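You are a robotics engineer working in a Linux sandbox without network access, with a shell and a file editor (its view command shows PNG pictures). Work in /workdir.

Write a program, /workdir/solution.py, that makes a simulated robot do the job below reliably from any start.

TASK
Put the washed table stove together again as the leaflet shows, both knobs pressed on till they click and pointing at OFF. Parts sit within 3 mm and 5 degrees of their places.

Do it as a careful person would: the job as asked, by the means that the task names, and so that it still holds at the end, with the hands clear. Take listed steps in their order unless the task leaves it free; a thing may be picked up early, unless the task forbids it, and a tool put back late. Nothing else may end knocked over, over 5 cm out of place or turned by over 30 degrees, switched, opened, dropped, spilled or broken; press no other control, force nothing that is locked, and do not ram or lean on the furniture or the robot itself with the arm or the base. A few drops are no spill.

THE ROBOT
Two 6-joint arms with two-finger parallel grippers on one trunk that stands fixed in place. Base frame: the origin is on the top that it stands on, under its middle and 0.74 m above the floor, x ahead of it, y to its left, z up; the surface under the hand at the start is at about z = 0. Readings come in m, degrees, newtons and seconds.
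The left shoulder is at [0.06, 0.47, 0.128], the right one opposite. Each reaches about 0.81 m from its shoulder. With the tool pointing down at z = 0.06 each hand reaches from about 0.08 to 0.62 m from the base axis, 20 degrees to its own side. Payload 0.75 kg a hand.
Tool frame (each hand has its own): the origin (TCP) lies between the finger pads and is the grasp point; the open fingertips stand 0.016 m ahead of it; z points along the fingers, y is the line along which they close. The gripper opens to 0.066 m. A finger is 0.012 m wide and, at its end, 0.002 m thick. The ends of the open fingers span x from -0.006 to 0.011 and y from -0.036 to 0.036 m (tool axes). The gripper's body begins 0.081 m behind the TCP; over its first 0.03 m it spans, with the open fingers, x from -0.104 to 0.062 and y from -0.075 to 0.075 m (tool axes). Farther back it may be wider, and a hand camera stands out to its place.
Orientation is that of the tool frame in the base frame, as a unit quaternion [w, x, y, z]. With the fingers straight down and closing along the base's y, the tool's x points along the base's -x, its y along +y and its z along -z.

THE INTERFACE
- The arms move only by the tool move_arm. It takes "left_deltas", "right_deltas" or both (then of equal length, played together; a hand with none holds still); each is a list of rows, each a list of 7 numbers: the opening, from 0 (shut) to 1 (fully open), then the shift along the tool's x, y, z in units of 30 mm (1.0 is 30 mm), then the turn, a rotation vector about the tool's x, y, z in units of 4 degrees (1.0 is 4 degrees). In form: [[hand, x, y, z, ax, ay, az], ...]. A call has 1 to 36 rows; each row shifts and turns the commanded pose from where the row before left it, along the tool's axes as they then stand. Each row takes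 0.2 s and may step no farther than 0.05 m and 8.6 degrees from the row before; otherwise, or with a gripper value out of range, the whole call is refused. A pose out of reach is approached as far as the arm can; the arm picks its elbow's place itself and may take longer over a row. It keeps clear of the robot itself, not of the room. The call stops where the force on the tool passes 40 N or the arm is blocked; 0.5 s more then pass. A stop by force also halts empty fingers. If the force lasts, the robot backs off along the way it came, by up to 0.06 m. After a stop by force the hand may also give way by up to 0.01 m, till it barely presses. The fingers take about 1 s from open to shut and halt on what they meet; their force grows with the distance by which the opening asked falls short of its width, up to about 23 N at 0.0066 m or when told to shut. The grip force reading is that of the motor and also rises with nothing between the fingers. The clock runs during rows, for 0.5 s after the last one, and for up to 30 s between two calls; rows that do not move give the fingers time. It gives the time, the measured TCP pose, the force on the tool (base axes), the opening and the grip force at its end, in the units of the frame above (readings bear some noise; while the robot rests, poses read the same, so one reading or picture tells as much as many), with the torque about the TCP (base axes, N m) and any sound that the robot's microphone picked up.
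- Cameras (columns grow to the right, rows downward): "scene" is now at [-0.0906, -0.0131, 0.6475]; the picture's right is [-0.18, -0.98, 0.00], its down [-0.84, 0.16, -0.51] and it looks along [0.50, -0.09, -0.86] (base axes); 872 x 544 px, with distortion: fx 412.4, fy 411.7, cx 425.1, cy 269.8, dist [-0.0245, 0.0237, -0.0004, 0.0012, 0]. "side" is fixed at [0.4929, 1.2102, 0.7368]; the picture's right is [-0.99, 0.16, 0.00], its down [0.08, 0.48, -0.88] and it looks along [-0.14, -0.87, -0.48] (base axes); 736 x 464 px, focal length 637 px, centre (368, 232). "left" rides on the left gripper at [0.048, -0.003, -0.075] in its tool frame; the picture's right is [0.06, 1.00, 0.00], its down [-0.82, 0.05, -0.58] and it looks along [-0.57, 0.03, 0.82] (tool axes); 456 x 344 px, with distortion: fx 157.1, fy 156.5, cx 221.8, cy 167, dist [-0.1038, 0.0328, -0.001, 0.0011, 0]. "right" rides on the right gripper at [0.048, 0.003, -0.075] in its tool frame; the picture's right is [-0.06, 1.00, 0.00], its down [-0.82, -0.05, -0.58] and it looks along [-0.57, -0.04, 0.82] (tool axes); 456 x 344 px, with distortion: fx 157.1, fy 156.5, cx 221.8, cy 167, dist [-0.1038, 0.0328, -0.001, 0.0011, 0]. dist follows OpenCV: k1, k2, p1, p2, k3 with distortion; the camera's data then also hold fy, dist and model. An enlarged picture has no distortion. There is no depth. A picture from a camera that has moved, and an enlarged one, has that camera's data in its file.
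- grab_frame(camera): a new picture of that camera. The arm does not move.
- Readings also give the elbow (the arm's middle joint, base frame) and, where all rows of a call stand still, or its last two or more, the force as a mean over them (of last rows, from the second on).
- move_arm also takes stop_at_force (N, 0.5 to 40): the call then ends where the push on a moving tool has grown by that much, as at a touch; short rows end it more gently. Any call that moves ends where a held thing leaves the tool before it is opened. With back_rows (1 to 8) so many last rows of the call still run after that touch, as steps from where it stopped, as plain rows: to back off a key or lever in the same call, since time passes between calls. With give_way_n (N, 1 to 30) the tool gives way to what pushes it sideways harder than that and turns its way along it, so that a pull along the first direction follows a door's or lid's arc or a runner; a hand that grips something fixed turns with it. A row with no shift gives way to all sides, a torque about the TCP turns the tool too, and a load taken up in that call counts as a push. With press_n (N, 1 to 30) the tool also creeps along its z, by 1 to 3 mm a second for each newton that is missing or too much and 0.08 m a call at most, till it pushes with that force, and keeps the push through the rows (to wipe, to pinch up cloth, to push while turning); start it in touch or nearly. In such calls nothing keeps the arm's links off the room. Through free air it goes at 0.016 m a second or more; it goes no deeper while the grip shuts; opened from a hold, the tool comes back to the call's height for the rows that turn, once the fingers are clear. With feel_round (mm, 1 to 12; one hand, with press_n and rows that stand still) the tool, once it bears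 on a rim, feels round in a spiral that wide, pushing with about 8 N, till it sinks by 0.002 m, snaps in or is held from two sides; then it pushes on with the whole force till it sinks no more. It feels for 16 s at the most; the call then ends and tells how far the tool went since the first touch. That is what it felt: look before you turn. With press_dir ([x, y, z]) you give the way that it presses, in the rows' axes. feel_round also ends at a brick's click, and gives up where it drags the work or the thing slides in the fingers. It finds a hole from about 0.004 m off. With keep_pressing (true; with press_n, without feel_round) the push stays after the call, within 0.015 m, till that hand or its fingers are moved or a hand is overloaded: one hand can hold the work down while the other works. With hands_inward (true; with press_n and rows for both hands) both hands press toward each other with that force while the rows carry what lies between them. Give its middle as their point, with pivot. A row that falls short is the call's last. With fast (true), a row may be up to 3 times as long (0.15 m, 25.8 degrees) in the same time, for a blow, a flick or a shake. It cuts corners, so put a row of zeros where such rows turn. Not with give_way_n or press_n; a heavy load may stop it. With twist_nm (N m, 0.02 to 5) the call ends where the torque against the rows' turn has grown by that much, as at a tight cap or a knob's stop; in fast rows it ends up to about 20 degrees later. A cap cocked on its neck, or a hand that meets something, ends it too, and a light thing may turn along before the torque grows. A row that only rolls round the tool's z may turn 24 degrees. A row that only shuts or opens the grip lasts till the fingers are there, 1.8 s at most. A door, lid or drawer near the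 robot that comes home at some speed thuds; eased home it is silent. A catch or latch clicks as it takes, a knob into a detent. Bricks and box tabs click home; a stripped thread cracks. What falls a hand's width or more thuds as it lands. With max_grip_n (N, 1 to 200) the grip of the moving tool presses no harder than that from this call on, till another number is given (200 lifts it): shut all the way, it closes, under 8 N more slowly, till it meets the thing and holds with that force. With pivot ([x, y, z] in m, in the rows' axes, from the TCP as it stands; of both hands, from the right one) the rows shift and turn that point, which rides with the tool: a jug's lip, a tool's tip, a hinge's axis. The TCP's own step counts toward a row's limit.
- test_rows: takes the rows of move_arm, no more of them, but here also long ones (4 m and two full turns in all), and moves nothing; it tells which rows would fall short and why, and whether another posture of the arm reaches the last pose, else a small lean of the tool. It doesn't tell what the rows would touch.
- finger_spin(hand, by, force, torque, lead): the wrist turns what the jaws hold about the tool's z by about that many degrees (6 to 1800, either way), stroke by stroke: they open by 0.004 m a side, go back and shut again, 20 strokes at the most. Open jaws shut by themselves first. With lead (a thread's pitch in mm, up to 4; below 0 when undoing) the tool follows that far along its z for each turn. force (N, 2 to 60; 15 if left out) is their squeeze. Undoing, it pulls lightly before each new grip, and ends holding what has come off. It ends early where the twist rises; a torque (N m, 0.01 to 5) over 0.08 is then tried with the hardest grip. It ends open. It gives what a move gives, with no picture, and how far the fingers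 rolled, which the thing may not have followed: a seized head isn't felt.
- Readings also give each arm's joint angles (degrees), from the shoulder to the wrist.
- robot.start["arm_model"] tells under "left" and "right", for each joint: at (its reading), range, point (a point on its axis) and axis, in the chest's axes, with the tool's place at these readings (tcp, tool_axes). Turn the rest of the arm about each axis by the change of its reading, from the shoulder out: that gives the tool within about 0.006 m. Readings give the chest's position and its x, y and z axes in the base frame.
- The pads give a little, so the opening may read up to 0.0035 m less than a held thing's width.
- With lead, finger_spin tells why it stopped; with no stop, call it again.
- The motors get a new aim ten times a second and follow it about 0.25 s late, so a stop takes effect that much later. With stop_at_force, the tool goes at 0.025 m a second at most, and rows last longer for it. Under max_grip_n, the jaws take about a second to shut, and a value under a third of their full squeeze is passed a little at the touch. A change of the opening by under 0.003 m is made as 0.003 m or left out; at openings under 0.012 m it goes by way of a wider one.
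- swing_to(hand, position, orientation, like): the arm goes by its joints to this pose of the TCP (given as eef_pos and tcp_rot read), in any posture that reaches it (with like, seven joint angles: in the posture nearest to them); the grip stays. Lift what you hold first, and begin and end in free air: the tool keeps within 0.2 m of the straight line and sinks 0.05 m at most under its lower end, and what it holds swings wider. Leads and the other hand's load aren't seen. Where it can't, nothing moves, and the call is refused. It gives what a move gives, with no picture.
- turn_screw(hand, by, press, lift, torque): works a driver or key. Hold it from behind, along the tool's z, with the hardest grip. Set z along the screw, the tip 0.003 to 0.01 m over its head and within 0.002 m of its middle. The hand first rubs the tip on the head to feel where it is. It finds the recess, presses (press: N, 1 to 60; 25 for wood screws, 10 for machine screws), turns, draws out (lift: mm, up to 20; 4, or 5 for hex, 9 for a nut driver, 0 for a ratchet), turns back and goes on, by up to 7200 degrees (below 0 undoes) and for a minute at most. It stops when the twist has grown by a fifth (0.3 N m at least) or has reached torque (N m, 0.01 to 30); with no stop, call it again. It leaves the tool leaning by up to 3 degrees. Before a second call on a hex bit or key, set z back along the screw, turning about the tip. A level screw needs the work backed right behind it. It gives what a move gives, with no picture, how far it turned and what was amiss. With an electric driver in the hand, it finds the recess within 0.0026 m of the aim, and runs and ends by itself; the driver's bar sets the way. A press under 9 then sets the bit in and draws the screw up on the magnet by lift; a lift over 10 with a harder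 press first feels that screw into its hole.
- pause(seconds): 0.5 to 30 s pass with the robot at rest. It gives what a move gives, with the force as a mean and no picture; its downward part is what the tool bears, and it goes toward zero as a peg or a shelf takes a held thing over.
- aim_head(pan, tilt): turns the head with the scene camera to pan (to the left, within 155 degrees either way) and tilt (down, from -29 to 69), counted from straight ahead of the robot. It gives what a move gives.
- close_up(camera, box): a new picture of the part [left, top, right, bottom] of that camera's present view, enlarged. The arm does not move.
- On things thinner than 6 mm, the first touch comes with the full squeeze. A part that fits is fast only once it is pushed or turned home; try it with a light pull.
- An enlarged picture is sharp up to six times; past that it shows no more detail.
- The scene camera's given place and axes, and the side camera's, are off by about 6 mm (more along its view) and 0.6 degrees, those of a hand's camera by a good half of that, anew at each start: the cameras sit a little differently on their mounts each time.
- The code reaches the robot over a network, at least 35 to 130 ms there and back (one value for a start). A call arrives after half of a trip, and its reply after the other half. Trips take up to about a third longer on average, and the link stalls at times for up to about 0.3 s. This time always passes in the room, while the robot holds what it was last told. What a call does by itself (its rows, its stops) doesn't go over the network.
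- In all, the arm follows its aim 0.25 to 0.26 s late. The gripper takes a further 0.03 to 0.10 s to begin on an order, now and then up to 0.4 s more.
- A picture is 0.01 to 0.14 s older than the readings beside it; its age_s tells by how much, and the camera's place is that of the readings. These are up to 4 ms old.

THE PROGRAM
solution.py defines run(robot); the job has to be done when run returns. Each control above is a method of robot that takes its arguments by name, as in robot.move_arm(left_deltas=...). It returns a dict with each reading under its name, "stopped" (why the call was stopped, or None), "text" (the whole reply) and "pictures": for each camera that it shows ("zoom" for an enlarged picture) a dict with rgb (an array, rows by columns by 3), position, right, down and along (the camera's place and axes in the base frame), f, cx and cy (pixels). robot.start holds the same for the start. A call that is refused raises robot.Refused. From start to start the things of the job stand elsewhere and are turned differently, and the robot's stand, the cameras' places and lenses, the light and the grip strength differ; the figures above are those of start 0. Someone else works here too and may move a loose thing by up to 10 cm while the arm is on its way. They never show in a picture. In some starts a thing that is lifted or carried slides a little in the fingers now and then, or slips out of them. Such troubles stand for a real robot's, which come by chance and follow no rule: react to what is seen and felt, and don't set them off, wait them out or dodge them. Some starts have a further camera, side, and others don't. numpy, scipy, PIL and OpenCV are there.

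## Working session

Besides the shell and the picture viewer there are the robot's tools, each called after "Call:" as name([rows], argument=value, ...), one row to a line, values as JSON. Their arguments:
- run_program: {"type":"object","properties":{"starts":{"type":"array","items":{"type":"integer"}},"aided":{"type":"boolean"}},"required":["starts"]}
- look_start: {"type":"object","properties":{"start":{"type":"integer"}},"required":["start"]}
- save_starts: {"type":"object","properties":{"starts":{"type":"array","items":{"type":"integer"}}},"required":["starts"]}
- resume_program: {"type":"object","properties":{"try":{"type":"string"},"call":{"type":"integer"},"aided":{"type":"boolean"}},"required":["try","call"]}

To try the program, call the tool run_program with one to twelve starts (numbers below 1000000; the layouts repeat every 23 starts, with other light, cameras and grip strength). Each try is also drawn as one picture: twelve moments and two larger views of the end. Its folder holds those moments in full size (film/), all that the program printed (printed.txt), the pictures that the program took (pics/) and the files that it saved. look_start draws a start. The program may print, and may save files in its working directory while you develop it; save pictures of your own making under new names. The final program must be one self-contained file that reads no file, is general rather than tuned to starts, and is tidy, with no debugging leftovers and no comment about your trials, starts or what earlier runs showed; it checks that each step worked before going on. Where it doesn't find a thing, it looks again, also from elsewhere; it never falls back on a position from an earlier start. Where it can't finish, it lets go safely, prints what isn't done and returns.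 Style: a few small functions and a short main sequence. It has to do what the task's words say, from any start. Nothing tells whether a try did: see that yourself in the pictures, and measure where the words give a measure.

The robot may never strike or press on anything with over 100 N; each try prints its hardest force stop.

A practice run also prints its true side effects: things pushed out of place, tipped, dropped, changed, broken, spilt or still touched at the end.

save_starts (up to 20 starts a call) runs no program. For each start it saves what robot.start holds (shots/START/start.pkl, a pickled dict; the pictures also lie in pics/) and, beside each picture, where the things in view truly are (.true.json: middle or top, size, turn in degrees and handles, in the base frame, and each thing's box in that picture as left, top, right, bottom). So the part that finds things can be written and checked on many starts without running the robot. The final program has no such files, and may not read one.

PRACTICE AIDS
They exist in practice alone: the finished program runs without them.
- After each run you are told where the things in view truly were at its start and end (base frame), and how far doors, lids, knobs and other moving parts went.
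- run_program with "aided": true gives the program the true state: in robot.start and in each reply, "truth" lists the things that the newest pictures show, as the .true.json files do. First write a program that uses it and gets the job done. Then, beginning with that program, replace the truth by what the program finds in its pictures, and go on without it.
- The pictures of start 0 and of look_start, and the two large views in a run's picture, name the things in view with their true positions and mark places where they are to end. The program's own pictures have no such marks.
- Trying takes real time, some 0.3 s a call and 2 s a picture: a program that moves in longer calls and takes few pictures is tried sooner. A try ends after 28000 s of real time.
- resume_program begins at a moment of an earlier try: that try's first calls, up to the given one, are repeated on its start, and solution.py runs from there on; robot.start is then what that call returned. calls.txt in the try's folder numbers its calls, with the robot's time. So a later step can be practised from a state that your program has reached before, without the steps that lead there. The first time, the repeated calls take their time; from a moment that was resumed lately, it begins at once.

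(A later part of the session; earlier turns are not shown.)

```bash
cd /workdir && cat src/50_bench.py src/60_plan.py src/70_skills.py
```

```text
# ---------------------------------------------------------------- the bench and the way through it

ROOMY, CLUTTER_HEIGHT, CRUISE, HOVER = 25 * MM, 80 * MM, 0.13, 55
ARM_BASE = Shape(tube(0, 112, 0, 10), tube(0, 75, 0, 80), tube(0, 50, 80, 150), block((-125, 0, 30), (130, 92, 60)))
POLE = Shape(tube(0, 45, 0, 70), hull([(x - z / 4, y, z) for x in (-22, 22) for y in (-22, 22) for z in (0, 600)]))
CORNER = Shape(block((100, 700, 300), (200, 1400, 600)), block((-600, -100, 300), (1200, 200, 600)),
               block((-600, 0, 330), (1200, 100, 60)))


def down(x, y, z, yaw, lean=0):
    """The tool pointing down at a place, its fingers leaning toward the direction yaw."""
    return shift(x, y, z) @ turn("z", yaw) @ turn("y", 180 - lean)


def raised(pose, height):
    return shift(z=height * MM) @ pose


def backed(tool, distance):
    return tool @ shift(z=-distance * MM)


def entry(tool):
    """The pose from which the tool comes in along its axis, above the low things on the table."""
    return backed(tool, max((CRUISE - tool[2, 3]) / -tool[2, 2] / MM, HOVER))


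class Bench:
    """What is known of the table, and moves of the arms that keep clear of it all."""

    def __init__(self, robot):
        self.head, self.arms = Head(robot), [Arm(robot, side) for side in ("left", "right")]
        self.fixtures = [(POLE, np.eye(4))] + [(ARM_BASE, shift(*arm.shoulder[:2])) for arm in self.arms]
        self.stove, self.parts, self.doubts = None, [], []
        self.room, self.clutter = [], KDTree(np.zeros((0, 2)))

    def put_stove(self, pose):
        self.stove = level(pose, 0)
        for part in self.parts:
            if part.seat is not None:
                part.pose = self.stove @ part.kind.seats()[part.seat]

    def open_seats(self, kind):
        taken = [part.seat for part in self.parts if part.kind is kind]
        return [seat for seat in range(len(kind.spots)) if seat not in taken]

    def loose(self, kind):
        return [part for part in self.parts if part.kind is kind and part.seat is None]

    def missing(self, kind):
        return len(self.open_seats(kind)) - len(self.loose(kind))

    def built(self):
        """The shape of the stove with the parts that sit on it."""
        pieces = [STOVE.placed(np.eye(4))]
        for part in self.parts:
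            if part.seat is not None:
                edges, solid = part.kind.shape.placed(part.kind.seats()[part.seat])
                pieces.append((edges if part.kind.landmark else edges[:0], solid))
        return Shape(*pieces)

    def screens(self, skip=None):
        """The things that may block a view."""
        return [(BODY, self.stove)] + [(part.kind.shape, part.pose) for part in self.parts if part is not skip]

    def obstacles(self, skip):
        """Shapes with their poses and the margins that their uncertain places call for."""
        found = [(shape, pose, 5 * MM) for shape, pose in self.fixtures + self.room]
        if self.stove is not None:
            found.append((BODY, self.stove, -2 * MM))
            found.append((STOVE, self.stove, -2 * MM))
        return found + [(part.kind.shape, part.pose, (5 if part.seat is None else -2) * MM)
                        for part in self.parts if part is not skip]

    def clearance(self, arm, postures, opening, skip=None, load=None):
        """The least room round the arm, and round its fingers with the load's points, in each posture."""
        tips = fingers(round(opening, 3)).edges[::9, :3]
        if load is not None:
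            tips = np.vstack([tips, load])
        groups = UPPER_BALLS, FOREARM_BALLS, np.vstack([HAND_BALLS, np.pad(tips, ((0, 0), (0, 1)))])
        frames = arm.origin @ np.array([arm.links(q + arm.offsets) for q in postures])
        upper, forearm, hand = (carry(frames[:, k], group[:, :3]) for k, group in enumerate(groups))
        own = norm(hand[:, :, None] - upper[:, None], axis=-1) - groups[2][:, 3:] - UPPER_BALLS[:, 3]
        points = np.concatenate([upper[:, 2:], forearm, hand], 1)
        radii = np.vstack(groups)[2:, 3]
        room = points[..., 2] + 5 * MM
        for shape, pose, margin in self.obstacles(skip):
            room = np.minimum(room, shape.distance(carry(inv(pose), points), 0.075) - margin)
        aside = self.clutter.query(points[..., :2], distance_upper_bound=0.075)[0]
        clutter = np.hypot(aside, np.maximum(points[..., 2] - CLUTTER_HEIGHT, 0))
        room = np.minimum(room - radii, np.maximum(clutter - radii, MM))
        return np.column_stack([np.minimum(room[:, radii > 0].min(1), own.min((1, 2))), room[:, radii == 0].min(1)])

    def costs(self, arm, tools, opening, skip=None, load=None):
        """How awkward each row of tool poses is for the arm; infinite where it cannot take them."""
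        postures = np.array([[arm.joints_for(tool) for tool in row] for row in tools])
        fits = ((postures > JOINT_LOW) & (postures < JOINT_HIGH)).all((1, 2))
        costs = np.full(len(tools), np.inf)
        if fits.any():
            q = postures[fits]
            room = self.clearance(arm, q.reshape(-1, 6), opening, skip, load).reshape(len(q), -1, 2)
            tight = (np.clip(1 - room / ROOMY, 0, 1) ** 2 * [6, 3] + np.where(room > 0, 0, np.inf)).sum(2)
            strain = (np.maximum(60 - q[..., 2], 0) / 20) ** 2 + (q[..., 3] / 40) ** 2 + (q[..., 5] / 150) ** 2
            costs[fits] = (tight + strain).mean(1)
        return costs

    def route(self, arm, goal):
        """The shortest free path to the goal's joint angles, directly or by way of raised postures."""
        load = None if arm.load is None else carry(arm.hold, arm.load.kind.shape.edges[::7, :3])
        opening, ends = max(arm.width, arm.opening), (arm.joints, goal)
        places = np.array([arm.tool_at(q)[:3, 3] for q in ends])
        slack = self.clearance(arm, ends, opening, arm.load, load) - MM

        @functools.cache
        def is_free(start, end):
            postures = np.linspace(start, end, 2 * len(arm.sweep(start, end)) + 1)
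            away = norm(np.array([arm.tool_at(q)[:3, 3] for q in postures])[:, None] - places, axis=2)
            needed = np.minimum((slack + 0.1 * away[..., None]).min(1), 15 * MM)
            return np.all(self.clearance(arm, postures, opening, arm.load, load) > needed)

        def stops(near, far):
            poses = [down(arm.shoulder[0] + r, arm.shoulder[1], z, 0, lean)
                     for r, lean in ((0.26, 0), (0.36, 0), (0.46, 0), (0.56, 20)) for z in (0.17, 0.24)]
            return [near] + [arm.inverse(pose) + (near + share * (far - near)) * [1, 0, 0, 0, 0, 1]
                             for pose in poses for share in (0, 0.4)]

        routes = [(ends[0], a, b, goal) for a in stops(*ends) for b in stops(*ends[::-1])]
        for route in sorted(routes, key=lambda route: norm(np.diff(route, axis=0) * [1, 1, 1, .5, .5, .2], axis=1).sum()):
            legs = [(tuple(a), tuple(b)) for a, b in zip(route, route[1:]) if a is not b]
            if all(is_free(*leg) for leg in legs):
                return [q for leg in legs for q in arm.sweep(*leg)]
        raise Trouble(f"the {arm.side} arm has no free way")

    def travel(self, arm, tool):
        arm.bias = np.zeros(6)
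        arm.follow(self.route(arm, arm.joints_for(tool)))

    def park(self, arm):
        self.travel(arm, down(0.3, arm.shoulder[1] * 0.88, 0.36, 0))


# ---------------------------------------------------------------- planning

RELAY_COST = 5


@dataclass
class Move:
    """One arm takes a part with its tool at take (in the part's axes) and puts it at goal: a seat or the table."""
    cost: float
    part: Part
    arm: Arm
    grasp: Grasp
    take: np.ndarray
    goal: np.ndarray
    seat: int = None


def grasp_costs(bench, part, pose, turns):
    """For each arm and grasp, a row of costs with the part at this pose in so many even turns."""
    table = []
    for arm, grasp in itertools.product(bench.arms, part.kind.grasps):
        tools = [pose @ turn("z", 360 * k / turns) @ grasp.tool for k in range(turns)]
        rows = [(tool, raised(tool, part.kind.lead + 20), entry(tool)) for tool in tools]
        table.append(bench.costs(arm, rows, grasp.opening, part) + grasp.cost / 2)
    return np.array(table)


def best_move(bench, part, starts, ends, goal):
    totals, step = starts.min(1) + ends.min(1), 360 / part.kind.turns
    k = totals.argmin()
    arm, grasp = list(itertools.product(bench.arms, part.kind.grasps))[k]
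    before, after = step * starts[k].argmin(), step * ends[k].argmin()
    return Move(totals[k], part, arm, grasp, turn("z", before) @ grasp.tool, goal @ turn("z", after - before))


def free_spots(bench, part):
    """A few clear places on the table that lie within the reach of both arms, if there are such."""
    places = np.pad(grid(np.arange(0.12, 0.56, 0.02), np.arange(-0.4, 0.41, 0.02)), ((0, 0), (0, 1)))
    room = np.min([shape.distance(carry(inv(pose), places + 10 * MM * UP), 0.2)
                   for shape, pose, _ in bench.obstacles(part)], axis=0) - part.kind.shape.reach
    stretch = np.max([norm(places[:, :2] - arm.shoulder[:2], axis=1) for arm in bench.arms], axis=0)
    clear, spots = room > 0.015, []
    for place in places[clear][np.argsort((stretch - 2 * np.minimum(room, 0.05))[clear])]:
        if len(spots) < 5 and all(norm(place - spot[:3, 3]) > 0.06 for spot in spots):
            spots.append(shift(*place))
    return spots


def plan(bench, part, seat):
    """The next move toward a seat: straight there, or to a spot from where it is within reach."""
    turns, goal = part.kind.turns, bench.stove @ part.kind.seats()[seat]
    starts, ends = (grasp_costs(bench, part, pose, turns) for pose in (part.pose, goal))
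    moves = [best_move(bench, part, starts, ends, goal)]
    moves[0].seat = seat
    for spot in free_spots(bench, part) if moves[0].cost > 1.5 * RELAY_COST else []:
        for k, costs in enumerate(grasp_costs(bench, part, spot, ROUND).reshape(len(starts), turns, -1).T):
            moves.append(best_move(bench, part, starts, costs.T, spot @ turn("z", 360 * k / ROUND)))
            moves[-1].cost += (costs.min(0) + ends.min(1)).min() + RELAY_COST
    return min(moves, key=lambda move: move.cost)


def next_move(bench, kind):
    """Pair the loose parts of a kind with its open seats; begin with a part on the stove, else with the easiest."""
    parts, seats = bench.loose(kind), bench.open_seats(kind)
    pairings = [[plan(bench, *pair) for pair in zip(parts, order)] for order in itertools.permutations(seats, len(parts))]
    moves = min(pairings, key=lambda moves: sum(min(move.cost, 100) for move in moves))
    moves = [move for move in moves if move.cost < np.inf]
    if not moves:
        raise Trouble(f"no {kind.name} is in sight and within reach")
    return min(moves, key=lambda move: (move.part.pose[2, 3] < 0.03, move.cost))


def resting_place(bench, arm):
    """Where on the table the arm can best set down what it holds."""
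    goals = [spot @ turn("z", yaw) for spot in free_spots(bench, arm.load) for yaw in range(0, 360, 15)]
    tools = [raised(goal @ inv(arm.hold), 3) for goal in goals]
    costs = bench.costs(arm, [(tool, entry(tool)) for tool in tools], min(arm.width + 14 * MM, OPEN), arm.load)
    return goals[costs.argmin()]


# ---------------------------------------------------------------- measuring with a hand's camera

def recognise(view, kind, pose, spread):
    """Match a part near the pose. A knob whose turn is in doubt is tried all round; its white line tells its way."""
    yaws = range(0, 180, 20) if kind.shape is KNOB and spread[5] > 5 else [0]
    spread = [*spread[:5], min(spread[5], np.degrees(spread[0] * MM / kind.shape.reach)) * (kind.turns != ROUND)]
    match = best([fit(view, kind.shape, pose @ turn("z", yaw), spread) for yaw in yaws])
    if kind.shape is KNOB:
        ends = [match.pose, match.pose @ turn("z", 180)]
        ahead, behind = view.sample(view.colour, view.pixels(np.array(ends), POINTER)).mean((1, 2))
        if behind > 1.15 * ahead:
            return refine(view, KNOB, ends[1], spread)
    return match


def measure(bench, arm, part, pose, *doubts):
    """The pose of a part that is expected at the given one, or None; it is sought with ever wider doubts."""
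    shape = part.kind.shape
    view = arm.look(surround(pose, shape.reach + (doubts[-1][0] * 1.5 + 3) * MM, shape.high[2]), bench.screens(part))
    matches = [recognise(view, part.kind, pose, spread) for spread in doubts]
    match = matches[np.argmax([match.share - 0.05 * k for k, match in enumerate(matches)])]
    return match.pose if match.share > 0.4 else None


def measure_stove(bench, view, side, lean):
    """The stove's pose in this view; the known one if too little of it is in sight."""
    shape = bench.built()
    if len(view.outline(shape, bench.stove)[0]) < 80:
        return bench.stove
    match = fit(view, shape, bench.stove, (side, side, side / 2, lean, lean, lean))
    if match.share < 0.4:
        raise Trouble("the stove is not where it was")
    return match.pose


def calibrate(bench, arm):
    """Learn the arm's true pose from a few views of the stove."""
    arm.find_fingers()
    way = bench.stove[:2, 3] - arm.shoulder[:2]
    bearing = np.degrees(np.arctan2(way[1], way[0]))
    for reach, z, roll, lean in ((0.40, 0.21, 0, 0), (0.48, 0.18, 70, 0), (0.50, 0.19, -50, 15)):
        place = arm.shoulder[:2] + unit(way) * min(reach, norm(way) - 0.02)
        bench.travel(arm, down(*place, z, bearing, lean) @ turn("z", roll))
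        view = arm.look(carry(bench.stove, STOVE.edges[::20, :3]))
        doubt = (8, 2.5) if not arm.sightings else (3, 1)
        for _ in range(2):
            view.pose = bench.stove @ inv(measure_stove(bench, view, *doubt)) @ view.pose
            view.screens = [(fingers(arm.width), view.pose @ inv(arm.mount))]
        arm.calibrate(view.pose)
    bench.park(arm)


# ---------------------------------------------------------------- picking and placing

def approach(bench, move):
    """Bring the open fingers up to the part; tells whether it lies as the move was planned."""
    arm, part, planned = move.arm, move.part, move.part.pose
    arm.grip(move.grasp.opening)
    bench.travel(arm, entry(planned @ move.take))
    for near, far, distance in (((3, 3, 1, 0.5, 0.5, 4), (10, 10, 1.5, 1, 1, 12), 22),
                                ((1, 1, 0.7, 0.3, 0.3, 2), (3, 3, 2, 2, 2, 4), 9)):
        pose = measure(bench, arm, part, part.pose, near, far)
        if pose is None:
            bench.doubts.append((part.kind, planned))
            raise Trouble(f"the {part.kind.name} is not where it was")
        part.pose = pose
        if gap(pose, planned) > 8 or abs(heading(inv(planned) @ pose)) > 8:
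            return False
        arm.glide(backed(pose @ move.take, distance), 12)
    return True


def pick(bench, move):
    arm, part = move.arm, move.part
    tool = part.pose @ move.take
    arm.glide(backed(tool, 3), 5)
    arm.glide(tool, 5, free=False)
    arm.grip(0)
    if abs(arm.width - move.grasp.width) > 4 * MM:
        raise Trouble(f"the fingers missed the {part.kind.name}")
    arm.load, arm.hold = part, inv(arm.tool) @ part.pose
    arm.glide(raised(arm.tool, part.kind.lead + 20))
    check_hold(bench, arm, 1.5)
    arm.glide(entry(tool), 20)


def check_hold(bench, arm, doubt=0.5):
    """Measure how the load sits in the fingers."""
    part = arm.load
    pose = measure(bench, arm, part, arm.tool @ arm.hold,
                   np.multiply([1, 1, 1, 0.5, 0.5, 1], doubt), (3, 3, 3, 0.5, 0.5, 1), (3, 3, 3, 4, 4, 4))
    if pose is None:
        raise Trouble(f"the {part.kind.name} is not in the fingers as it was")
    part.pose, arm.hold = pose, inv(arm.tool) @ pose


def line_up(bench, arm, goal):
    """Hold the load just over the goal on the stove; gives that goal as it is seen from close by."""
    part = arm.load
    arm.glide(raised(goal @ inv(arm.hold), part.kind.lead + 18), 12)
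    view = arm.look(surround(goal, 0.11, 0), [(part.kind.shape, arm.tool @ arm.hold)])
    goal = measure_stove(bench, view, 1.5, 0.3) @ inv(bench.stove) @ goal
    arm.glide(raised(goal @ inv(arm.hold), part.kind.lead + 8))
    check_hold(bench, arm)
    return goal


def lower(arm, tool, start, end):
    """Go down from one height over the tool's pose to another; tells whether nothing stood in the way."""
    for height in np.linspace(start, end, int((start - end) / 4) + 2)[1:]:
        arm.glide(raised(tool, height), 2, free=False)
        if (arm.tool - tool)[2, 3] / MM > height + 5:
            return False
    return True


def press(arm, tool):
    """Push harder and harder until the knob snaps on; tells whether it did."""
    for depth in range(3, 45, 3):
        if "snap" in arm.reply["text"] or arm.reply[arm.side + "_ft_force"][2] > 30:
            break
        arm.glide(raised(tool, -depth), 50, free=False)
    return "snap" in arm.reply["text"]


def feel_in(arm, goal):
    """Lower the load to the goal; where it stands on an edge, try just beside. Tells whether it went home."""
    kind = arm.load.kind
    for aside, angle in ((0, 0), *((1.3, angle) for angle in range(0, 720, 144))):
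        tool = shift(*turn("z", angle)[:2, 0] * aside * MM) @ goal @ inv(arm.hold)
        arm.glide(raised(tool, kind.lead + 2))
        if lower(arm, tool, kind.lead + 2, 0.5 if kind.shape is KNOB else -2.5):
            home = kind.shape is not KNOB or press(arm, tool)
            arm.glide(tool, 50, free=False)
            return home
    return False


def let_go(arm, opening):
    arm.grip(opening)
    arm.load = None
    arm.glide(backed(arm.tool, HOVER), 8)


def put_down(bench, arm, goal, opening):
    """Set the load down on the table."""
    part = arm.load
    bench.travel(arm, entry(goal @ inv(arm.hold)))
    arm.glide(raised(goal @ inv(arm.hold), 12))
    lower(arm, goal @ inv(arm.hold), 12, -1)
    part.pose = goal
    let_go(arm, opening)


def seat(bench, move):
    """Put the load on its seat and see whether it sits there."""
    arm, part = move.arm, move.part
    bench.travel(arm, entry(move.goal @ inv(arm.hold)))
    for _ in range(3):
        check_hold(bench, arm)
        goal = line_up(bench, arm, move.goal)
        if feel_in(arm, goal):
            break
        arm.glide(raised(goal @ inv(arm.hold), part.kind.lead + 18), 5)
    else:
        raise Trouble(f"the {part.kind.name} does not go onto its seat")
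    let_go(arm, move.grasp.opening)
    pose = measure(bench, arm, part, goal, (0.7, 0.7, 0.5, 0.5, 0.5, 2), (2, 2, 1, 0.5, 0.5, 2), (4, 4, 3, 4, 4, 6))
    part.pose = move.goal
    if pose is None:
        raise Trouble(f"the {part.kind.name} has left its seat")
    if np.all(np.abs(untwist(inv(goal) @ pose)) < (2.2, 2.2, 2.5, 4, 4, 4)):
        part.seat = move.seat
    else:
        part.pose = pose
```

```bash
cd /workdir && cat src/80_survey.py src/90_main.py; cat build.sh rec.py trace.py rep.sh seg.sh lib.py
```

```text
# ---------------------------------------------------------------- the survey

CELL = np.array([0.26, 0.28])
CELLS = grid(0.34 + CELL[0] * np.arange(-1, 2), -0.07 + CELL[1] * np.arange(-2, 3))
SEARCH_ORDER = sorted(KINDS, key=lambda kind: -len(kind.shape.edges))


def patch(middle, size, step):
    """Places on the table, step millimetres apart."""
    return grid(*(np.arange(m - s / 2, m + s / 2, step * MM) for m, s in zip(middle, size)), [0.0])


def scan(view, shape, yaws, places, step, keep):
    """The best few matches of a shape that stands level on one of the places, turned by one of the yaws."""
    found, poses = [], []
    for yaw in yaws:
        pose = shift(*places.mean(0)) @ turn("z", yaw)
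        guesses = np.tile(pose, (len(places), 1, 1))
        guesses[:, :3, 3] = places
        edges = shape.outline(carry(inv(pose), view.pose[None, :3, 3])[0])
        scores = view.scores(edges, pose, guesses, 0.55 * step * view.scale(pose), 60)
        found += [(scores[k], guesses[k].copy()) for k in np.argsort(-scores)[:60]]
    for _, pose in sorted(found, key=lambda item: -item[0]):
        if len(poses) < keep and all(gap(pose, other) > 20 for other in poses):
            poses.append(pose)
    return [fit(view, shape, pose, (step / 2, step / 2, 0, 0, 0, np.ptp(yaws) / len(yaws) / 2)) for pose in poses]


def find_stove(bench):
    """Find the stove by its bright body and by what is on top of it."""
    shape = bench.built()
    for place in ((0.3, -0.07), (0.3, 0.15), (0.3, -0.3)):
        view = bench.head.look(patch(place, (0.7, 0.9), 50))
        bodies = scan(view, BODY, np.arange(0, 180, 5), patch(place, (0.4, 0.5), 12), 12, 3)
        stove = best([fit(view, shape, body.pose @ turn("z", flip), (side, side, 4, 0.4, 0.4, 1))
                      for body in bodies for flip in (0, 180) for side in (4, 9)])
        if stove.share > 0.5:
            return stove.pose
    raise Trouble("the stove is not to be seen")


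def calibrate_head(bench):
    """Learn how the head's camera sits from views in which the stove must stand level in the same place."""
    stove, sightings = find_stove(bench), []
    for aside in ((0, 0), (-28, 8), (28, 8), (-24, -16), (24, -16)):
        view = bench.head.look(surround(stove, 0.21, 0.08), aside=aside)
        match = fit(view, STOVE, stove, (8, 8, 6, 0.6, 0.6, 0.6))
        if match.share > 0.5:
            sightings.append((view.pose, inv(view.pose) @ match.pose))

    def misses(x):
        bench.head.mount, bench.stove = twist(x[:6]), level(stove, 0) @ twist([*x[6:8], 0, 0, 0, x[8]])
        errors = [untwist(inv(bench.stove) @ camera @ bench.head.mount @ seen) / [0.6, 0.6, 1, 0.15, 0.15, 0.08]
                  for camera, seen in sightings]
        return np.r_[np.ravel(errors), x / [4, 4, 7, 0.4, 0.4, 0.4, 50, 50, 5]]

    misses(least_squares(misses, np.zeros(9), loss="soft_l1").x)


def find_leaflet(head):
    view = head.look(surround(shift(0.66, -0.07), 0.4, 0.25))
    return best(scan(view, LEAFLET, np.arange(-102, -77, 3), patch((0.62, -0.07), (0.3, 0.6), 10), 10, 3)).pose


def map_room(bench, views):
    """Find the walls where the colour of wood ends, and other people's things where it is broken."""
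    xs, ys = np.arange(0, 0.9, 0.005), np.arange(0.73, -0.87, -0.005)
    places = grid(xs, ys, [0.0])
    nearest, colours = norm(places[:, None, :2] - CELLS, axis=2).argmin(1), np.zeros(places.shape)
    for k, view in enumerate(views):
        colours[nearest == k] = view.sample(view.colour, view.pixels(np.eye(4), places[nearest == k])[None])[0]
    warmth = np.log((colours[:, 0] + 8) / (colours[:, 2] + 8)).reshape(len(xs), len(ys))
    i = np.argmax(np.percentile(warmth[:-3] - warmth[3:], 60, axis=1) * (xs[:-3] > 0.5))
    j = np.argmax(np.percentile(warmth[:i, :-3] - warmth[:i, 3:], 60, axis=0) * (ys[:-3] < -0.4))
    bench.room = [(LEAFLET, find_leaflet(bench.head)), (CORNER, shift(xs[i], ys[j]))]
    other = np.zeros(warmth.shape, bool)
    other[:i, :j] = np.abs(warmth[:i, :j] - np.percentile(warmth[:i, :j], 70)) > 0.27
    patches = label(binary_opening(other, np.ones((4, 4))))[0].ravel()
    known = np.min([shape.distance(carry(inv(pose), places + 10 * MM * UP), 0.02)
                    for shape, pose, _ in bench.obstacles(None)], axis=0) < 0.01
    bench.clutter = KDTree(places[(patches > 0) & ~np.isin(patches, patches[known]), :2])


def vacant(bench, shape, places):
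    """Which places are not taken by a part that is known already."""
    return np.all([norm(places[:, :2] - part.pose[:2, 3], axis=1) > 0.8 * (shape.high[0] + part.kind.shape.high[0])
                   for part in bench.parts if part.seat is None] + [np.ones(len(places))], axis=0)


def candidates(bench, kind, view, cell):
    """The likeliest poses of a part in a cell, on the table or on the stove."""
    yaws = [0] if kind.turns == ROUND else np.arange(0, 360 / kind.turns, np.degrees(6 * MM / kind.shape.reach))
    places = patch(cell, CELL, 4)
    places[BODY.distance(carry(inv(bench.stove), places + 0.03 * UP), 0.01) < 0, 2] = TOP * MM
    places = places[vacant(bench, kind.shape, places)]
    seated = [part.pose for part in bench.parts if part.kind is kind and part.seat is not None]
    matches = scan(view, kind.shape, yaws, places, 4, 3) if len(places) else []
    return [match for match in matches if match.share > 0.3 and all(gap(match.pose, pose) > 20 for pose in seated)]


def find_parts(bench, kind, camera, sights):
    """Add the missing parts of a kind that these views of cells show and that a closer look bears out."""
    matches, checked = [match for view, cell in sights for match in candidates(bench, kind, view, cell)], []
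    for match in sorted(matches, key=lambda match: -match.share):
        if len(checked) < bench.missing(kind) + 2 and all(gap(match.pose, other.pose) > 20 for other in checked):
            view = camera.look(surround(match.pose, kind.shape.reach + 0.02, kind.shape.high[2]), bench.screens())
            checked.append(recognise(view, kind, match.pose, (3, 3, 1, 0.3, 0.3, 8)))
            checked[-1].share -= 0.15 * any(other is kind and gap(match.pose, pose) < 20 for other, pose in bench.doubts)
    for match in sorted(checked, key=lambda match: -match.share):
        if bench.missing(kind) and match.share > 0.5 and vacant(bench, kind.shape, match.pose[None, :3, 3])[0]:
            bench.parts.append(Part(kind, match.pose))


def survey(bench):
    """Find the stove, the loose parts and all that is in the way with the head's camera."""
    stove = level(find_stove(bench), 0)
    stove = fit(bench.head.look(surround(stove, 0.21, 0.08)), bench.built(), stove, (4, 4, 0.3, 0.1, 0.1, 0.5)).pose
    if gap(stove, bench.stove) > 2.5 or abs(heading(inv(bench.stove) @ stove)) > 0.7:
        bench.put_stove(stove)
    bench.parts = [part for part in bench.parts if part.seat is not None]
    views = [bench.head.look(patch(cell, CELL + 0.24, 40), bench.screens()) for cell in CELLS]
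    for kind in SEARCH_ORDER:
        if bench.missing(kind):
            find_parts(bench, kind, bench.head, zip(views, CELLS))
    map_room(bench, views)


def search(bench, kind):
    """Look for missing parts from other sides, cell by cell, with the hands' cameras."""
    for arm in bench.arms:
        for cell in CELLS[(CELLS[:, 1] > 0) == (arm.side == "left")]:
            tools = [down(*cell, 0.24, yaw) @ shift(x=0.2) for yaw in range(0, 360, 20)]
            costs = bench.costs(arm, [[tool] for tool in tools], OPEN)
            if bench.missing(kind) and costs.min() < np.inf:
                bench.travel(arm, tools[costs.argmin()])
                find_parts(bench, kind, arm, [(arm.look(patch(cell, CELL + 0.2, 40), bench.screens()), cell)])
        bench.park(arm)


# ---------------------------------------------------------------- the job

def withdraw(bench):
    """Bring both hands back up and out of the way; what a hand still holds is set down on the table."""
    for arm in bench.arms:
        if arm.load is not None and arm.width < 1 * MM:
            arm.load = None
        if arm.load is None:
            arm.grip(max(arm.opening, arm.width + 12 * MM))
        if arm.tool[2, 3] < CRUISE + 0.04:
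            arm.glide(entry(arm.tool))
        arm.anchor()
        if arm.load is not None:
            put_down(bench, arm, resting_place(bench, arm), arm.width + 14 * MM)
        arm.grip(OPEN)
        bench.park(arm)


def carry_out(bench, move):
    if approach(bench, move):
        pick(bench, move)
        if move.seat is None:
            put_down(bench, move.arm, move.goal, move.grasp.opening)
        else:
            seat(bench, move)
    move.arm.glide(entry(move.arm.tool), 20)
    bench.park(move.arm)


def assemble(bench, kind):
    """Put all parts of a kind on their seats; after a mishap, look at the whole table anew."""
    mishap = False
    for _ in range(12):
        try:
            if mishap:
                withdraw(bench)
                survey(bench)
            mishap = False
            if bench.missing(kind):
                search(bench, kind)
            if bench.open_seats(kind):
                carry_out(bench, next_move(bench, kind))
        except Trouble as trouble:
            print(f"Looking again: {trouble}.")
            mishap = True
        if not mishap and not bench.open_seats(kind):
            return
    raise Trouble(f"the {kind.name} could not be put on")


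def run(robot):
    bench = Bench(robot)
    try:
        withdraw(bench)
        calibrate_head(bench)
        survey(bench)
        for arm in bench.arms:
            calibrate(bench, arm)
        for kind in KINDS:
            assemble(bench, kind)
        print("The stove is put together.")
    except (Trouble, robot.Refused) as trouble:
        print(f"Stopped: {trouble}. Not put on:", ", ".join(kind.name for kind in KINDS if bench.open_seats(kind)))
        with contextlib.suppress(Trouble, robot.Refused):
            withdraw(bench)
#!/bin/bash
# build.sh [test main]  -> solution.py
cd /workdir; cat src/[0-9]*.py "$@" > solution.py; python3 -m py_compile solution.py

import pickle, time, traceback
class Rec:
    """dev only: records every call"""
    def __init__(s, robot):
        s._r=robot; s.start=robot.start; s.Refused=robot.Refused; s.log=[('start',{},robot.start)]; s.truth=[]
    def __getattr__(s, name):
        def call(**k):
            try: r=getattr(s._r,name)(**k)
            except s.Refused as e:
                s.log.append((name,k,dict(refused=str(e)))); raise
            r.setdefault('pictures',{}); r.setdefault('stopped',None); slim=dict(r); slim['pictures']={c:{a:b for a,b in p.items() if a!='rgb'} for c,p in r['pictures'].items()}
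            s.log.append((name,k,slim))
            if r['pictures']: s.truth=r.get('truth') or []
            heard=[l for l in r['text'].split('\n') if l.startswith('heard')]
            if heard or r['stopped']: print(f'[{len(s.log)-1}] !!',heard,r['stopped'],flush=True)
            return r
        return call
    def save(s, **extra):
        pickle.dump((s.log,extra),open('log.pkl','wb'))
def truth_pose(t, z=None):
    P=shift(t['centre'][0],t['centre'][1],t['foot_top_z'][0] if z is None else z)@turn('z',t['yaw'])
    return P@shift(y=-.0135) if t['name']=='table stove' else P
np.set_printoptions(precision=1,suppress=True,linewidth=170,floatmode='fixed',sign=' ')
# dev only: logging wrappers
import sys
LOG=[]; ROB=[None]; STATES={}; TRACK=[]; VERBOSE=False
def now(): return len(ROB[0].log)-1
def note(*a): print(f"[{now()}]",*a,flush=True)
_fit=fit; _View=View.__init__
def _init(self,picture,*a,**k):
    _View(self,picture,*a,**k); self.n=now()
View.__init__=_init
def shape_name(shape):
    for k in KINDS:
        if k.shape is shape: return k.name
    return {id(STOVE):'stove',id(BODY):'body',id(LEAFLET):'leaflet'}.get(id(shape),'fingers')
def versus(name,pose):
    T=[t for t in ROB[0].truth if t['name']==name]
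    if not T: return ''
    t=min(T,key=lambda t:norm(t['centre'][:2]-pose[:2,3])); k=[k for k in KINDS if k.name==name][0]
    c=carry(pose,np.array([[0,0,t['size'][2]/2]]))[0]
    return f"err {(c-t['centre'])*1000} tilt {tilt(pose):.1f}/{t['tilt']}"+(f" yaw {wrap(heading(pose)-t['yaw'],360/k.turns):.1f}" if k.turns<5 else '')
def fit(view,shape,pose,spread):
    m=_fit(view,shape,pose,spread); caller=sys._getframe(1).f_code.co_name; up=sys._getframe(2).f_code.co_name
    if {'scan','recognise','find_stove'}&{caller,up}: return m
    name='fingers' if caller=='find_fingers' else 'stove'; LOG.append((view.n,name,view.pose.copy(),pose,m.pose,m.share,m.count,spread))
    note('  fit',name,f'{m.share:.2f} {m.count}',untwist(inv(pose)@m.pose),'at',np.round(m.pose[:3,3]*1000).astype(int),f'{heading(m.pose):.1f}')
    return m
_recognise=recognise; _measure=measure; SHARES=[]
def recognise(view,kind,pose,spread):
    m=_recognise(view,kind,pose,spread); LOG.append((view.n,kind.name,view.pose.copy(),pose,m.pose,m.share,m.count,spread)); SHARES.append(m)
    if sys._getframe(1).f_code.co_name=='find_parts': note('  see',kind.name,f'{m.share:.2f} {m.count}','at',np.round(m.pose[:3,3]*1000).astype(int),versus(kind.name,m.pose))
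    return m
def measure(bench,arm,part,pose,*doubts):
    SHARES.clear(); p=_measure(bench,arm,part,pose,*doubts); q=pose if p is None else p; who=sys._getframe(1).f_code.co_name
    d=untwist(inv(arm.tool)@q@inv(pose)@arm.tool) if who=='check_hold' else untwist(inv(pose)@q)
    note(' ',{'seat':'rest','check_hold':'hold'}.get(who,who),part.kind.name,'/'.join(f'{m.share:.2f}'+'*'*(m.pose is p) for m in SHARES),d,'at',np.round(q[:3,3]*1000).astype(int),versus(part.kind.name,q),'FAILED' if p is None else '')
    return p
_lower=lower
def lower(arm,tool,start,end):
    ok=_lower(arm,tool,start,end)
    if not ok: note('  blocked',arm.load.kind.name,(arm.tool-tool)[:3,3]*1000)
    return ok
ARM_KEYS=('offsets','origin','sightings','bias','way','opening','hold','command','mount')
def state(b):
    return dict(stove=b.stove,parts=[(KINDS.index(p.kind),p.pose,p.seat) for p in b.parts],head=b.head.mount,room=[p for _,p in b.room],clutter=b.clutter.data,
      arms=[dict({k:getattr(a,k) for k in ARM_KEYS},load=None if a.load is None else b.parts.index(a.load)) for a in b.arms])
def restore(b,st):
    b.stove=st['stove']; b.parts=[Part(KINDS[k],p,s) for k,p,s in st['parts']]; b.head.mount=st['head']
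    b.room=list(zip((LEAFLET,CORNER),st['room'])); b.clutter=KDTree(st['clutter'])
    for a,d in zip(b.arms,st['arms']):
        for k,v in d.items(): setattr(a,k,(None if v is None else b.parts[v]) if k=='load' else v)
_follow=Arm.follow
def follow(self,path,free=True):
    q0,b0,w0=self.joints,self.bias,self.way
    try: _follow(self,path,free)
    finally:
        TRACK.append(dict(n=now(),side=self.side,q0=q0,goal=path[-1],q=self.joints,cmd=self.command,bias=b0,way0=w0,way=self.way,free=free,load=self.load and self.load.kind.name,path=np.array(path)))
        if VERBOSE or not free: note('    move',len(path),(self.tool-self.tool_at(path[-1]))[:3,3]*1000,'F',np.array(self.reply[self.side+'_ft_force']),f'w {self.width*1000:.1f}')
Arm.follow=follow
_next_move=next_move; _survey=survey; _carry_out=carry_out
def next_move(b,kind):
    STATES[now()]=state(b); t=time.process_time(); m=_next_move(b,kind)
    note('====',kind.name,m.arm.side,f'cost {m.cost:.1f} grasp',kind.grasps.index(m.grasp),'seat',m.seat,'from',np.round(m.part.pose[:3,3]*1000),f'cpu {time.process_time()-t:.1f}'); return m
def survey(b):
    t=time.process_time(); _survey(b); STATES[now()]=state(b)
    note('SURVEY missing',[k.name for k in KINDS if b.missing(k)],'corner',b.room[1][1][:2,3]*1000,f'cpu {time.process_time()-t:.0f}')
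_run=run
def run(robot):
    robot=ROB[0]=Rec(robot); t=time.time()
    try: (globals().get('main') or _run)(robot)
    except Exception: traceback.print_exc(file=sys.stdout)
    finally: robot.save(fits=LOG,states=STATES,track=TRACK); note(f'END real {time.time()-t:.0f} cpu {time.process_time():.0f}'); print('\n'*3000)
#!/bin/bash
# rep.sh NNN : short report of a run
for d in /workdir/runs/$1_start*; do echo "## $(basename $d)"; grep -v '^$' $d/printed.txt | python3 -W ignore -c "
import sys,re
for l in sys.stdin:
    l=l.rstrip()
    m=re.search(r' (hold|rest) .*?\[([^\]]*)\]',l[6:])
    big=False
    if m:
        v=[abs(float(x)) for x in m.group(2).split()]
        big=max(v[:3])>(2 if m.group(1)=='rest' else 2.5) or max(v[3:])>3
    if big or re.search('Looking|Stopped|FAILED|blocked|Error|END|Traceback|seat None|SURVEY missing \[.[a-z]|together',l) or ('!!' in l and 'snap' not in l): print(l[:190])
"; done
#!/bin/bash
# seg.sh NNN start from to
grep -v '^$' /workdir/runs/$1_start$2/printed.txt | awk -v a=$3 -v b=$4 '{ if (match($0,/^\[[0-9]+\]/)) n=substr($0,2,RLENGTH-2)+0; if(n>=a && n<=b) print}' | cut -c1-185
import glob,sys,pickle,os
for f in sorted(glob.glob('/workdir/src/[0-9]*.py')): exec(compile(open(f).read(),f,'exec'))
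exec(open('/workdir/rec.py').read())
from m import mont
def note(*a): print(*a)
def overlay(view,items,k=1):
    im=np.uint8(view.colour) if not hasattr(view,'rgb') else view.rgb
    im=cv2.resize(im,None,fx=k,fy=k,interpolation=cv2.INTER_CUBIC)
    for (shape,pose),col in zip(items,itertools.cycle([(0,255,0),(255,0,0),(0,128,255),(255,0,255)])):
        for u in view.pixels(pose,view.outline(shape,pose)[0]):
            cv2.circle(im,(int(((u[0]+.5)*k-.5)*16),int(((u[1]+.5)*k-.5)*16)),11,col,-1,cv2.LINE_AA,4)
    return im
class Pic(dict):
    def __missing__(s,k): return cv2.imread(s['file'])[...,::-1].copy()
def load(run):
    log,e=pickle.load(open(run+'/log.pkl','rb'))
    fs=[f for f in sorted(glob.glob(run+'/pics/*.png'),key=lambda f:int(os.path.basename(f).split('_')[0])) if not os.path.basename(f).startswith('000')]
    ps=[(r['pictures'],c) for _,_,r in log[1:] for c in r.get('pictures',{})]
    if ps and 'rgb' not in ps[0][0][ps[0][1]]:
        assert len(fs)==len(ps),(len(fs),len(ps))
        for (d,c),f in zip(ps,fs): d[c]=Pic(d[c],file=f)
    return log,e
def get_view(log,n,pose,screens=()):
    p=log[n][2]['pictures']['zoom']; v=View(p,pose,screens); v.rgb=p['rgb']; return v
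SHAPES={**{k.name:k.shape for k in KINDS},'stove':STOVE,'body':BODY,'leaflet':LEAFLET}
def show_calls(run,ns,out='v/a.png',cols=3,w=608):
    log,e=load(run); ims=[]
    for n in ns:
        F=[f for f in e['fits'] if f[0]==n and f[1] in SHAPES]
        if F: v=get_view(log,n,F[0][2]); ims.append(overlay(v,[(SHAPES[f[1]],f[4]) for f in F],2 if v.size[0]<600 else 1))
        else: ims.append(log[n][2]['pictures']['zoom']['rgb'])
    mont(ims,out,cols,w,ns)
class R: pass
def bench_at(run,n=None):
    log,e=load(run); r=R(); r.start=log[0][2]; b=Bench(r); st=e['states'][max(e['states']) if n is None else n]
    b.stove=st['stove']; b.parts=[Part(KINDS[k],p,s) for k,p,s in st['parts']]; b.head.mount=st['head']
    b.room=list(zip((LEAFLET,CORNER),st['room'])); b.clutter=KDTree(st['clutter'])
    for a,d in zip(b.arms,st['arms']):
        for k,v in d.items(): setattr(a,k,(None if v is None else b.parts[v]) if k=='load' else v)
    return b,log,e
def all_truth(log,upto=None):
    T={}
    for n,k,r in log[:upto]:
        for t in (r.get('truth') or []): T[t['name'],tuple(t['centre'])]=t
    return list(T.values())
```

```bash
cd /workdir && cat t8.py; ls runs | tail -30; cat runs/017*/printed.txt | grep -v '^$' | cut -c1-260 | head -70; ls; cat a40.py
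```

```text
def main(robot):
    bench=Bench(robot); arm=bench.arms[1]; arm.anchor(); out=[]
    for bearing in (-30,40):
      for r in (0.11,0.13,0.15,0.17,0.19,0.22):
        for lean,yaw in [(l,y) for l in (0,15,28,-15,-28) for y in (0,90,180)]:
            c,s=np.cos(np.radians(bearing)),np.sin(np.radians(bearing))
            tool=shift(0.06+r*c,-0.47+r*s,0.006)@turn('z',bearing+yaw)@turn('y',180-lean)@shift(x=-3.2*MM,z=-12*MM)
            q=arm.inverse(tool)
            if abs(q[5])>170: tool=tool@turn('z',-12*np.sign(q[5])); q=arm.inverse(tool)
            if bearing==40 and yaw: continue
            e=arm.inverse(entry(tool)); mid=(e+arm.command)/2
            rep=robot.test_rows(right_deltas=arm.rows([mid,e,arm.inverse(backed(tool,30)),q]))
            out.append((bearing,r,lean,yaw,q,rep['text']))
    pickle.dump(out,open('tests.pkl','wb')); print(rep.keys())
012_start18
012_start5
012_start6
012_start7
012_start9
013_start17
013_start3
014_start23
014_start24
014_start25
014_start26
014_start27
014_start28
015_start29
015_start30
015_start31
015_start32
016_start33
016_start34
016_start35
016_start36
016_start37
016_start38
016_start39
016_start40
016_start41
016_start42
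016_start46
016_start47
017_start46
dict_keys(['stopped', 'text', 'every row is in reach', 'truth', 'pictures'])
[121] END real 31 cpu 1
V.pkl
V2.pkl
__pycache__
a1.py
a10.py
a11.py
a12.py
a13.py
a14.py
a15.py
a16.py
a17.py
a18.py
a19.py
a2.py
a20.py
a21.py
a22.py
a23.py
a24.py
a25.py
a26.py
a27.py
a28.py
a29.py
a3.py
a30.py
a31.py
a32.py
a33.py
a34.py
a35.py
a36.py
a37.py
a38.py
a39.py
a4.py
a40.py
a5.py
a6.py
a7.py
a8.py
a9.py
ba.py
ba2.py
ba3.py
build.sh
dev.py
heads.pkl
kin.py
lib.py
m.py
pics
rec.py
rep.sh
runs
seg.sh
sh.py
shots
solution.py
src
src_old1
src_old2
start0
t1.py
t2.py
t3.py
t4.py
t5.py
t6.py
t7.py
t8.py
trace.py
v
vis0.py
exec(open('/workdir/lib.py').read())
T=pickle.load(open('runs/017_start46/tests.pkl','rb'))
print(T[0][5]); print(T[-1][5])
b,log,e=bench_at('runs/016_start46'); b.parts=[]; b.clutter=KDTree(np.zeros((0,2))); b.room=[]; arm=b.arms[1]; arm.offsets=np.zeros(6); arm.origin=np.eye(4)
for bear,r,lean,yaw,q,t in T:
    room=b.clearance(arm,[q],.062)[0]*1000
    if room[0]>-12 and q[4]>5: print(bear,r,lean,yaw,np.round(q).astype(int),f'{room[0]:.0f}',t.replace('\n',' ')[:70] if 'short' in t else 'ok')
```

```bash
cd /workdir && ./rep.sh 016 | awk '/^##/{n=0} {if(n++<14) print}' | cut -c1-170
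```

```text
## 016_start33
[139]   hold drip dish 0.69*/0.69/0.69 [ 4.0 -0.0  0.1 -1.3 -0.0  0.0] at [ 156  265   39] err [ 1.6 -0.5  1.3] tilt 1.7/2
[290]   hold small flame cap 0.66/0.74/0.84* [-0.7  1.3 -0.2  4.3 -0.6  1.2] at [ 415 -172  139] err [ 1.9  1.0  0.7] tilt 4.5/23
[346]   hold pan stand 0.29/0.30/0.73* [-1.2 -0.0  1.8  0.1  9.0 -0.1] at [ 388   21  103] err [ 0.7 -0.1  0.8] tilt 9.9/10 yaw 0.5
[416]   blocked knob bezel [ 0.8 -0.4  9.9]
[423]   blocked knob bezel [ 0.1  0.9  8.5]
[483]   hold stove knob 0.68*/0.39/0.44 [ 0.3  0.0  3.3  0.0 -0.2  0.5] at [ 277 -194  121] err [ 0.5  0.3  0.7] tilt 0.3/1 yaw -0.3
[491]   blocked stove knob [ 1.6 -0.2 10.7]
[495]   blocked stove knob [ 0.9 -0.4 10.8]
[499]   blocked stove knob [-0.2 -0.1 10.0]
The stove is put together.
[512] END real 1597 cpu 94
## 016_start34
[137]   hold drip dish 0.71*/0.72/0.71 [-3.3  0.1 -0.4  0.9  0.4 -0.2] at [  75  121   40] err [-3.6 -1.1  1.4] tilt 1.2/1
[168]   hold drip dish 0.28/0.30/0.80* [-0.1 -1.7  0.6 -4.8 -9.2  3.8] at [ 213 -458   32] err [-2.2  1.1  1.5] tilt 11.0/11
[171]   hold drip dish 0.17/0.24/0.84* [-4.3  0.1 -0.7  4.2 -7.5  4.7] at [ 387 -123  113] err [-0.3  0.3  0.7] tilt 9.5/10
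Looking again: the right arm cannot go there.
Looking again: the right arm cannot go there.
Looking again: the right arm cannot go there.
Looking again: the right arm cannot go there.
Looking again: the right arm cannot go there.
Looking again: the right arm cannot go there.
Looking again: the right arm cannot go there.
Looking again: the right arm cannot go there.
Looking again: the right arm cannot go there.
Looking again: the right arm cannot go there.
## 016_start35
[168]   hold drip dish 0.82*/0.82/0.82 [ 2.6 -1.5 -0.9 -1.1 -0.3 -0.1] at [ 254  244   39] err [ 0.1  2.6 -0.0] tilt 1.2/1
[193]   approach large burner crown 0.01/0.02 [ 0.0  0.0 -0.0  0.0 -0.0 -0.0] at [ 203  421    0] err [-0.9 81.8 -0.0] tilt 0.2/0 FAILED
Looking again: the large burner crown is not where it was.
[355] !! [] stopped in row 9 (left hand): the held thing left the tool; the commanded pose is now the measured one
Looking again: the left arm was held up (stopped in row 9 (left hand): the held thing left the tool; the commanded pose is now the measured one).
[437]   approach large flame cap 0.21/0.19 [-0.0 -0.0  0.0  0.0 -0.0 -0.0] at [ 574  213    0] err [ 2.1  2.1 -0.9] tilt 0.2/178 FAILED
Looking again: the large flame cap is not where it was.
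[519]   approach large flame cap 0.17/0.17 [ 0.0 -0.0 -0.0 -0.0  0.0  0.0] at [ 574  213    0] err [ 2.2  2.1 -0.9] tilt 0.2/178 FAILED
Looking again: the large flame cap is not where it was.
[601]   approach large flame cap 0.19/0.19 [ 0.0  0.0 -0.0  0.0 -0.0 -0.0] at [ 574  213    0] err [ 2.1  2.0 -0.9] tilt 0.2/178 FAILED
Looking again: the large flame cap is not where it was.
[683]   approach large flame cap 0.17/0.22 [-0.0 -0.0  0.0 -0.0 -0.0  0.0] at [ 574  213    0] err [ 2.1  2.0 -0.9] tilt 0.2/178 FAILED
Looking again: the large flame cap is not where it was.
## 016_start36
[135]   hold drip dish 0.78*/0.78/0.78 [ 4.0  0.1 -0.3  1.0 -0.3  0.1] at [ 174 -330   39] err [ 0.2  0.4  0.4] tilt 1.5/2
[138]   hold drip dish 0.38/0.73*/0.73 [-0.2 -0.2  5.0 -1.5 -0.9  0.3] at [ 362 -120  104] err [ 1.0  1.3 -0.6] tilt 1.8/2
[166]   hold drip dish 0.81*/0.81/0.81 [ 4.7  0.9 -0.4  0.5 -0.2  0.1] at [ 257  233   39] err [ 0.0  0.7 -0.9] tilt 0.3/1
[254] !! [] stopped in row 6 (left hand): the held thing left the tool; the commanded pose is now the measured one
Looking again: the left arm was held up (stopped in row 6 (left hand): the held thing left the tool; the commanded pose is now the measured one).
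Looking again: the left arm cannot go there.
Looking again: the left arm cannot go there.
Looking again: the left arm cannot go there.
Looking again: the left arm cannot go there.
Looking again: the left arm cannot go there.
Looking again: the left arm cannot go there.
Looking again: the left arm cannot go there.
Looking again: the left arm cannot go there.
## 016_start37
[171]   hold drip dish 0.23/0.81*/0.81 [-0.1 -0.2  7.2 -1.9 -0.7  0.3] at [ 375 -195  100] err [ 0.8  0.4  0.5] tilt 2.0/2
Looking again: the right arm cannot go there.
Looking again: the right arm cannot go there.
Looking again: the right arm cannot go there.
Looking again: the right arm cannot go there.
Looking again: the right arm cannot go there.
Looking again: the right arm cannot go there.
Looking again: the right arm cannot go there.
Looking again: the right arm cannot go there.
Looking again: the right arm cannot go there.
Looking again: the right arm cannot go there.
Looking again: the right arm cannot go there.
Stopped: the drip dish could not be put on. Not put on: large burner crown, small burner crown, large flame cap, small flame cap, pan stand, knob bezel, stove knob
## 016_start38
[135]   hold drip dish 0.74*/0.74/0.74 [ 3.7  0.6 -0.4  1.0 -0.1  0.0] at [ 179 -343   39] err [ 2.7 -2.4 -0.4] tilt 1.7/1
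[284] !! [] stopped in row 6 (right hand): the held thing left the tool; the commanded pose is now the measured one
Looking again: the right arm was held up (stopped in row 6 (right hand): the held thing left the tool; the commanded pose is now the measured one).
[378]   blocked small flame cap [ 0.1  0.3  6.4]
[381]   blocked small flame cap [ 0.6  0.6  6.4]
[384]   blocked small flame cap [ 0.4 -0.0  6.3]
[387]   blocked small flame cap [-0.7  0.6  6.1]
[390]   blocked small flame cap [ 0.8 -0.4  6.2]
[393]   blocked small flame cap [ 0.6 -0.2  6.2]
[403]   blocked small flame cap [ 0.1 -0.1  5.9]
[406]   blocked small flame cap [ 0.5  0.4  6.1]
[410]   blocked small flame cap [-0.6  1.0  6.0]
[413]   blocked small flame cap [ 0.8 -0.4  6.2]
## 016_start39
[137]   hold drip dish 0.79*/0.78/0.78 [ 3.9  0.7 -0.1 -1.8 -0.3 -0.1] at [ 274  196   40] err [-0.2  0.8  0.7] tilt 1.9/2
[162]   approach drip dish 0.04/0.06 [ 0.0  0.0  0.0 -0.0  0.0  0.0] at [ 253 -374   -1] err [32.8 83.5 -0.9] tilt 0.4/0 FAILED
Looking again: the drip dish is not where it was.
[358] !! [] stopped in row 4 (left hand): the held thing left the tool; the commanded pose is now the measured one
Looking again: the left arm was held up (stopped in row 4 (left hand): the held thing left the tool; the commanded pose is now the measured one).
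Looking again: the fingers missed the small flame cap.
Looking again: the fingers missed the small flame cap.
Looking again: the fingers missed the small flame cap.
Looking again: the fingers missed the small flame cap.
Looking again: the right arm was held up (None).
Looking again: the fingers missed the small flame cap.
Looking again: the fingers missed the small flame cap.
Looking again: the right arm was held up (None).
## 016_start40
[135]   hold drip dish 0.78*/0.79/0.78 [ 4.0  0.5 -0.5  0.6 -0.1  0.0] at [ 233  252   39] err [ 0.1  0.2 -0.9] tilt 0.1/1
[166]   hold drip dish 0.85*/0.85/0.85 [ 4.6 -0.8 -0.4 -1.5 -0.1 -0.0] at [ 222 -328   40] err [-1.3 -0.6  0.7] tilt 1.3/2
Looking again: the stove is not where it was.
The stove is put together.
[571] END real 1717 cpu 135
## 016_start41
[135]   hold drip dish 0.82*/0.81/0.81 [-3.8  0.3 -0.2  0.6  0.0 -0.0] at [ 165  218   38] err [ 0.4 -0.4  1.5] tilt 1.4/1
[160]   approach drip dish 0.01/0.01 [ 0.0  0.0  0.0 -0.0 -0.0  0.0] at [ 119 -270    0] err [ 16.6 -90.3   0.0] tilt 0.1/0 FAILED
Looking again: the drip dish is not where it was.
[266]   hold drip dish 0.86*/0.86/0.86 [ 3.0  0.1  0.4 -0.7 -0.0 -0.0] at [ 104 -184   36] err [ 0.2 -1.5 -0.7] tilt 1.0/1
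[575]   blocked stove knob [ 0.6  0.4  9.6]
[579]   blocked stove knob [  1.4   1.7  10.5]
[583]   blocked stove knob [-0.4  2.1 10.4]
The stove is put together.
[596] END real 1708 cpu 134
## 016_start42
[137]   hold drip dish 0.88*/0.88/0.88 [ 3.4 -0.2 -0.2 -0.4 -0.2 -0.1] at [ 298 -229   37] err [ 0.6  0.1  1.5] tilt 0.3/1
[479]   blocked stove knob [ 1.8 -0.1 11.7]
[483]   blocked stove knob [  1.4   0.6  11.8]
The stove is put together.
[498] END real 1487 cpu 87
## 016_start46
[170]   hold drip dish 0.78*/0.78/0.79 [-2.8 -0.7 -0.7 -0.9  0.4  0.1] at [ 190  201   38] err [ 1.4  4.1  0.0] tilt 1.5/1
Looking again: the fingers missed the small burner crown.
Looking again: the fingers missed the small burner crown.
Looking again: the fingers missed the small burner crown.
Looking again: the fingers missed the small burner crown.
Looking again: the fingers missed the small burner crown.
Looking again: the fingers missed the small burner crown.
Looking again: the fingers missed the small burner crown.
Looking again: the fingers missed the small burner crown.
Looking again: the fingers missed the small burner crown.
Looking again: the fingers missed the small burner crown.
Looking again: the fingers missed the small burner crown.
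Looking again: the fingers missed the small burner crown.
## 016_start47
[233]   hold small burner crown 0.70/0.78*/0.79 [-0.1  0.0  4.3  0.1  0.2  0.0] at [388 -80 120] err [ 0.6  1.9  0.5] tilt 0.5/1
Looking again: the left arm cannot go there.
Looking again: the left arm cannot go there.
Looking again: the left arm cannot go there.
Looking again: the left arm cannot go there.
Looking again: the left arm cannot go there.
Looking again: the left arm cannot go there.
Looking again: the left arm cannot go there.
Looking again: the left arm cannot go there.
Looking again: the left arm cannot go there.
Looking again: the left arm cannot go there.
Looking again: the left arm cannot go there.
Looking again: the left arm cannot go there.
```

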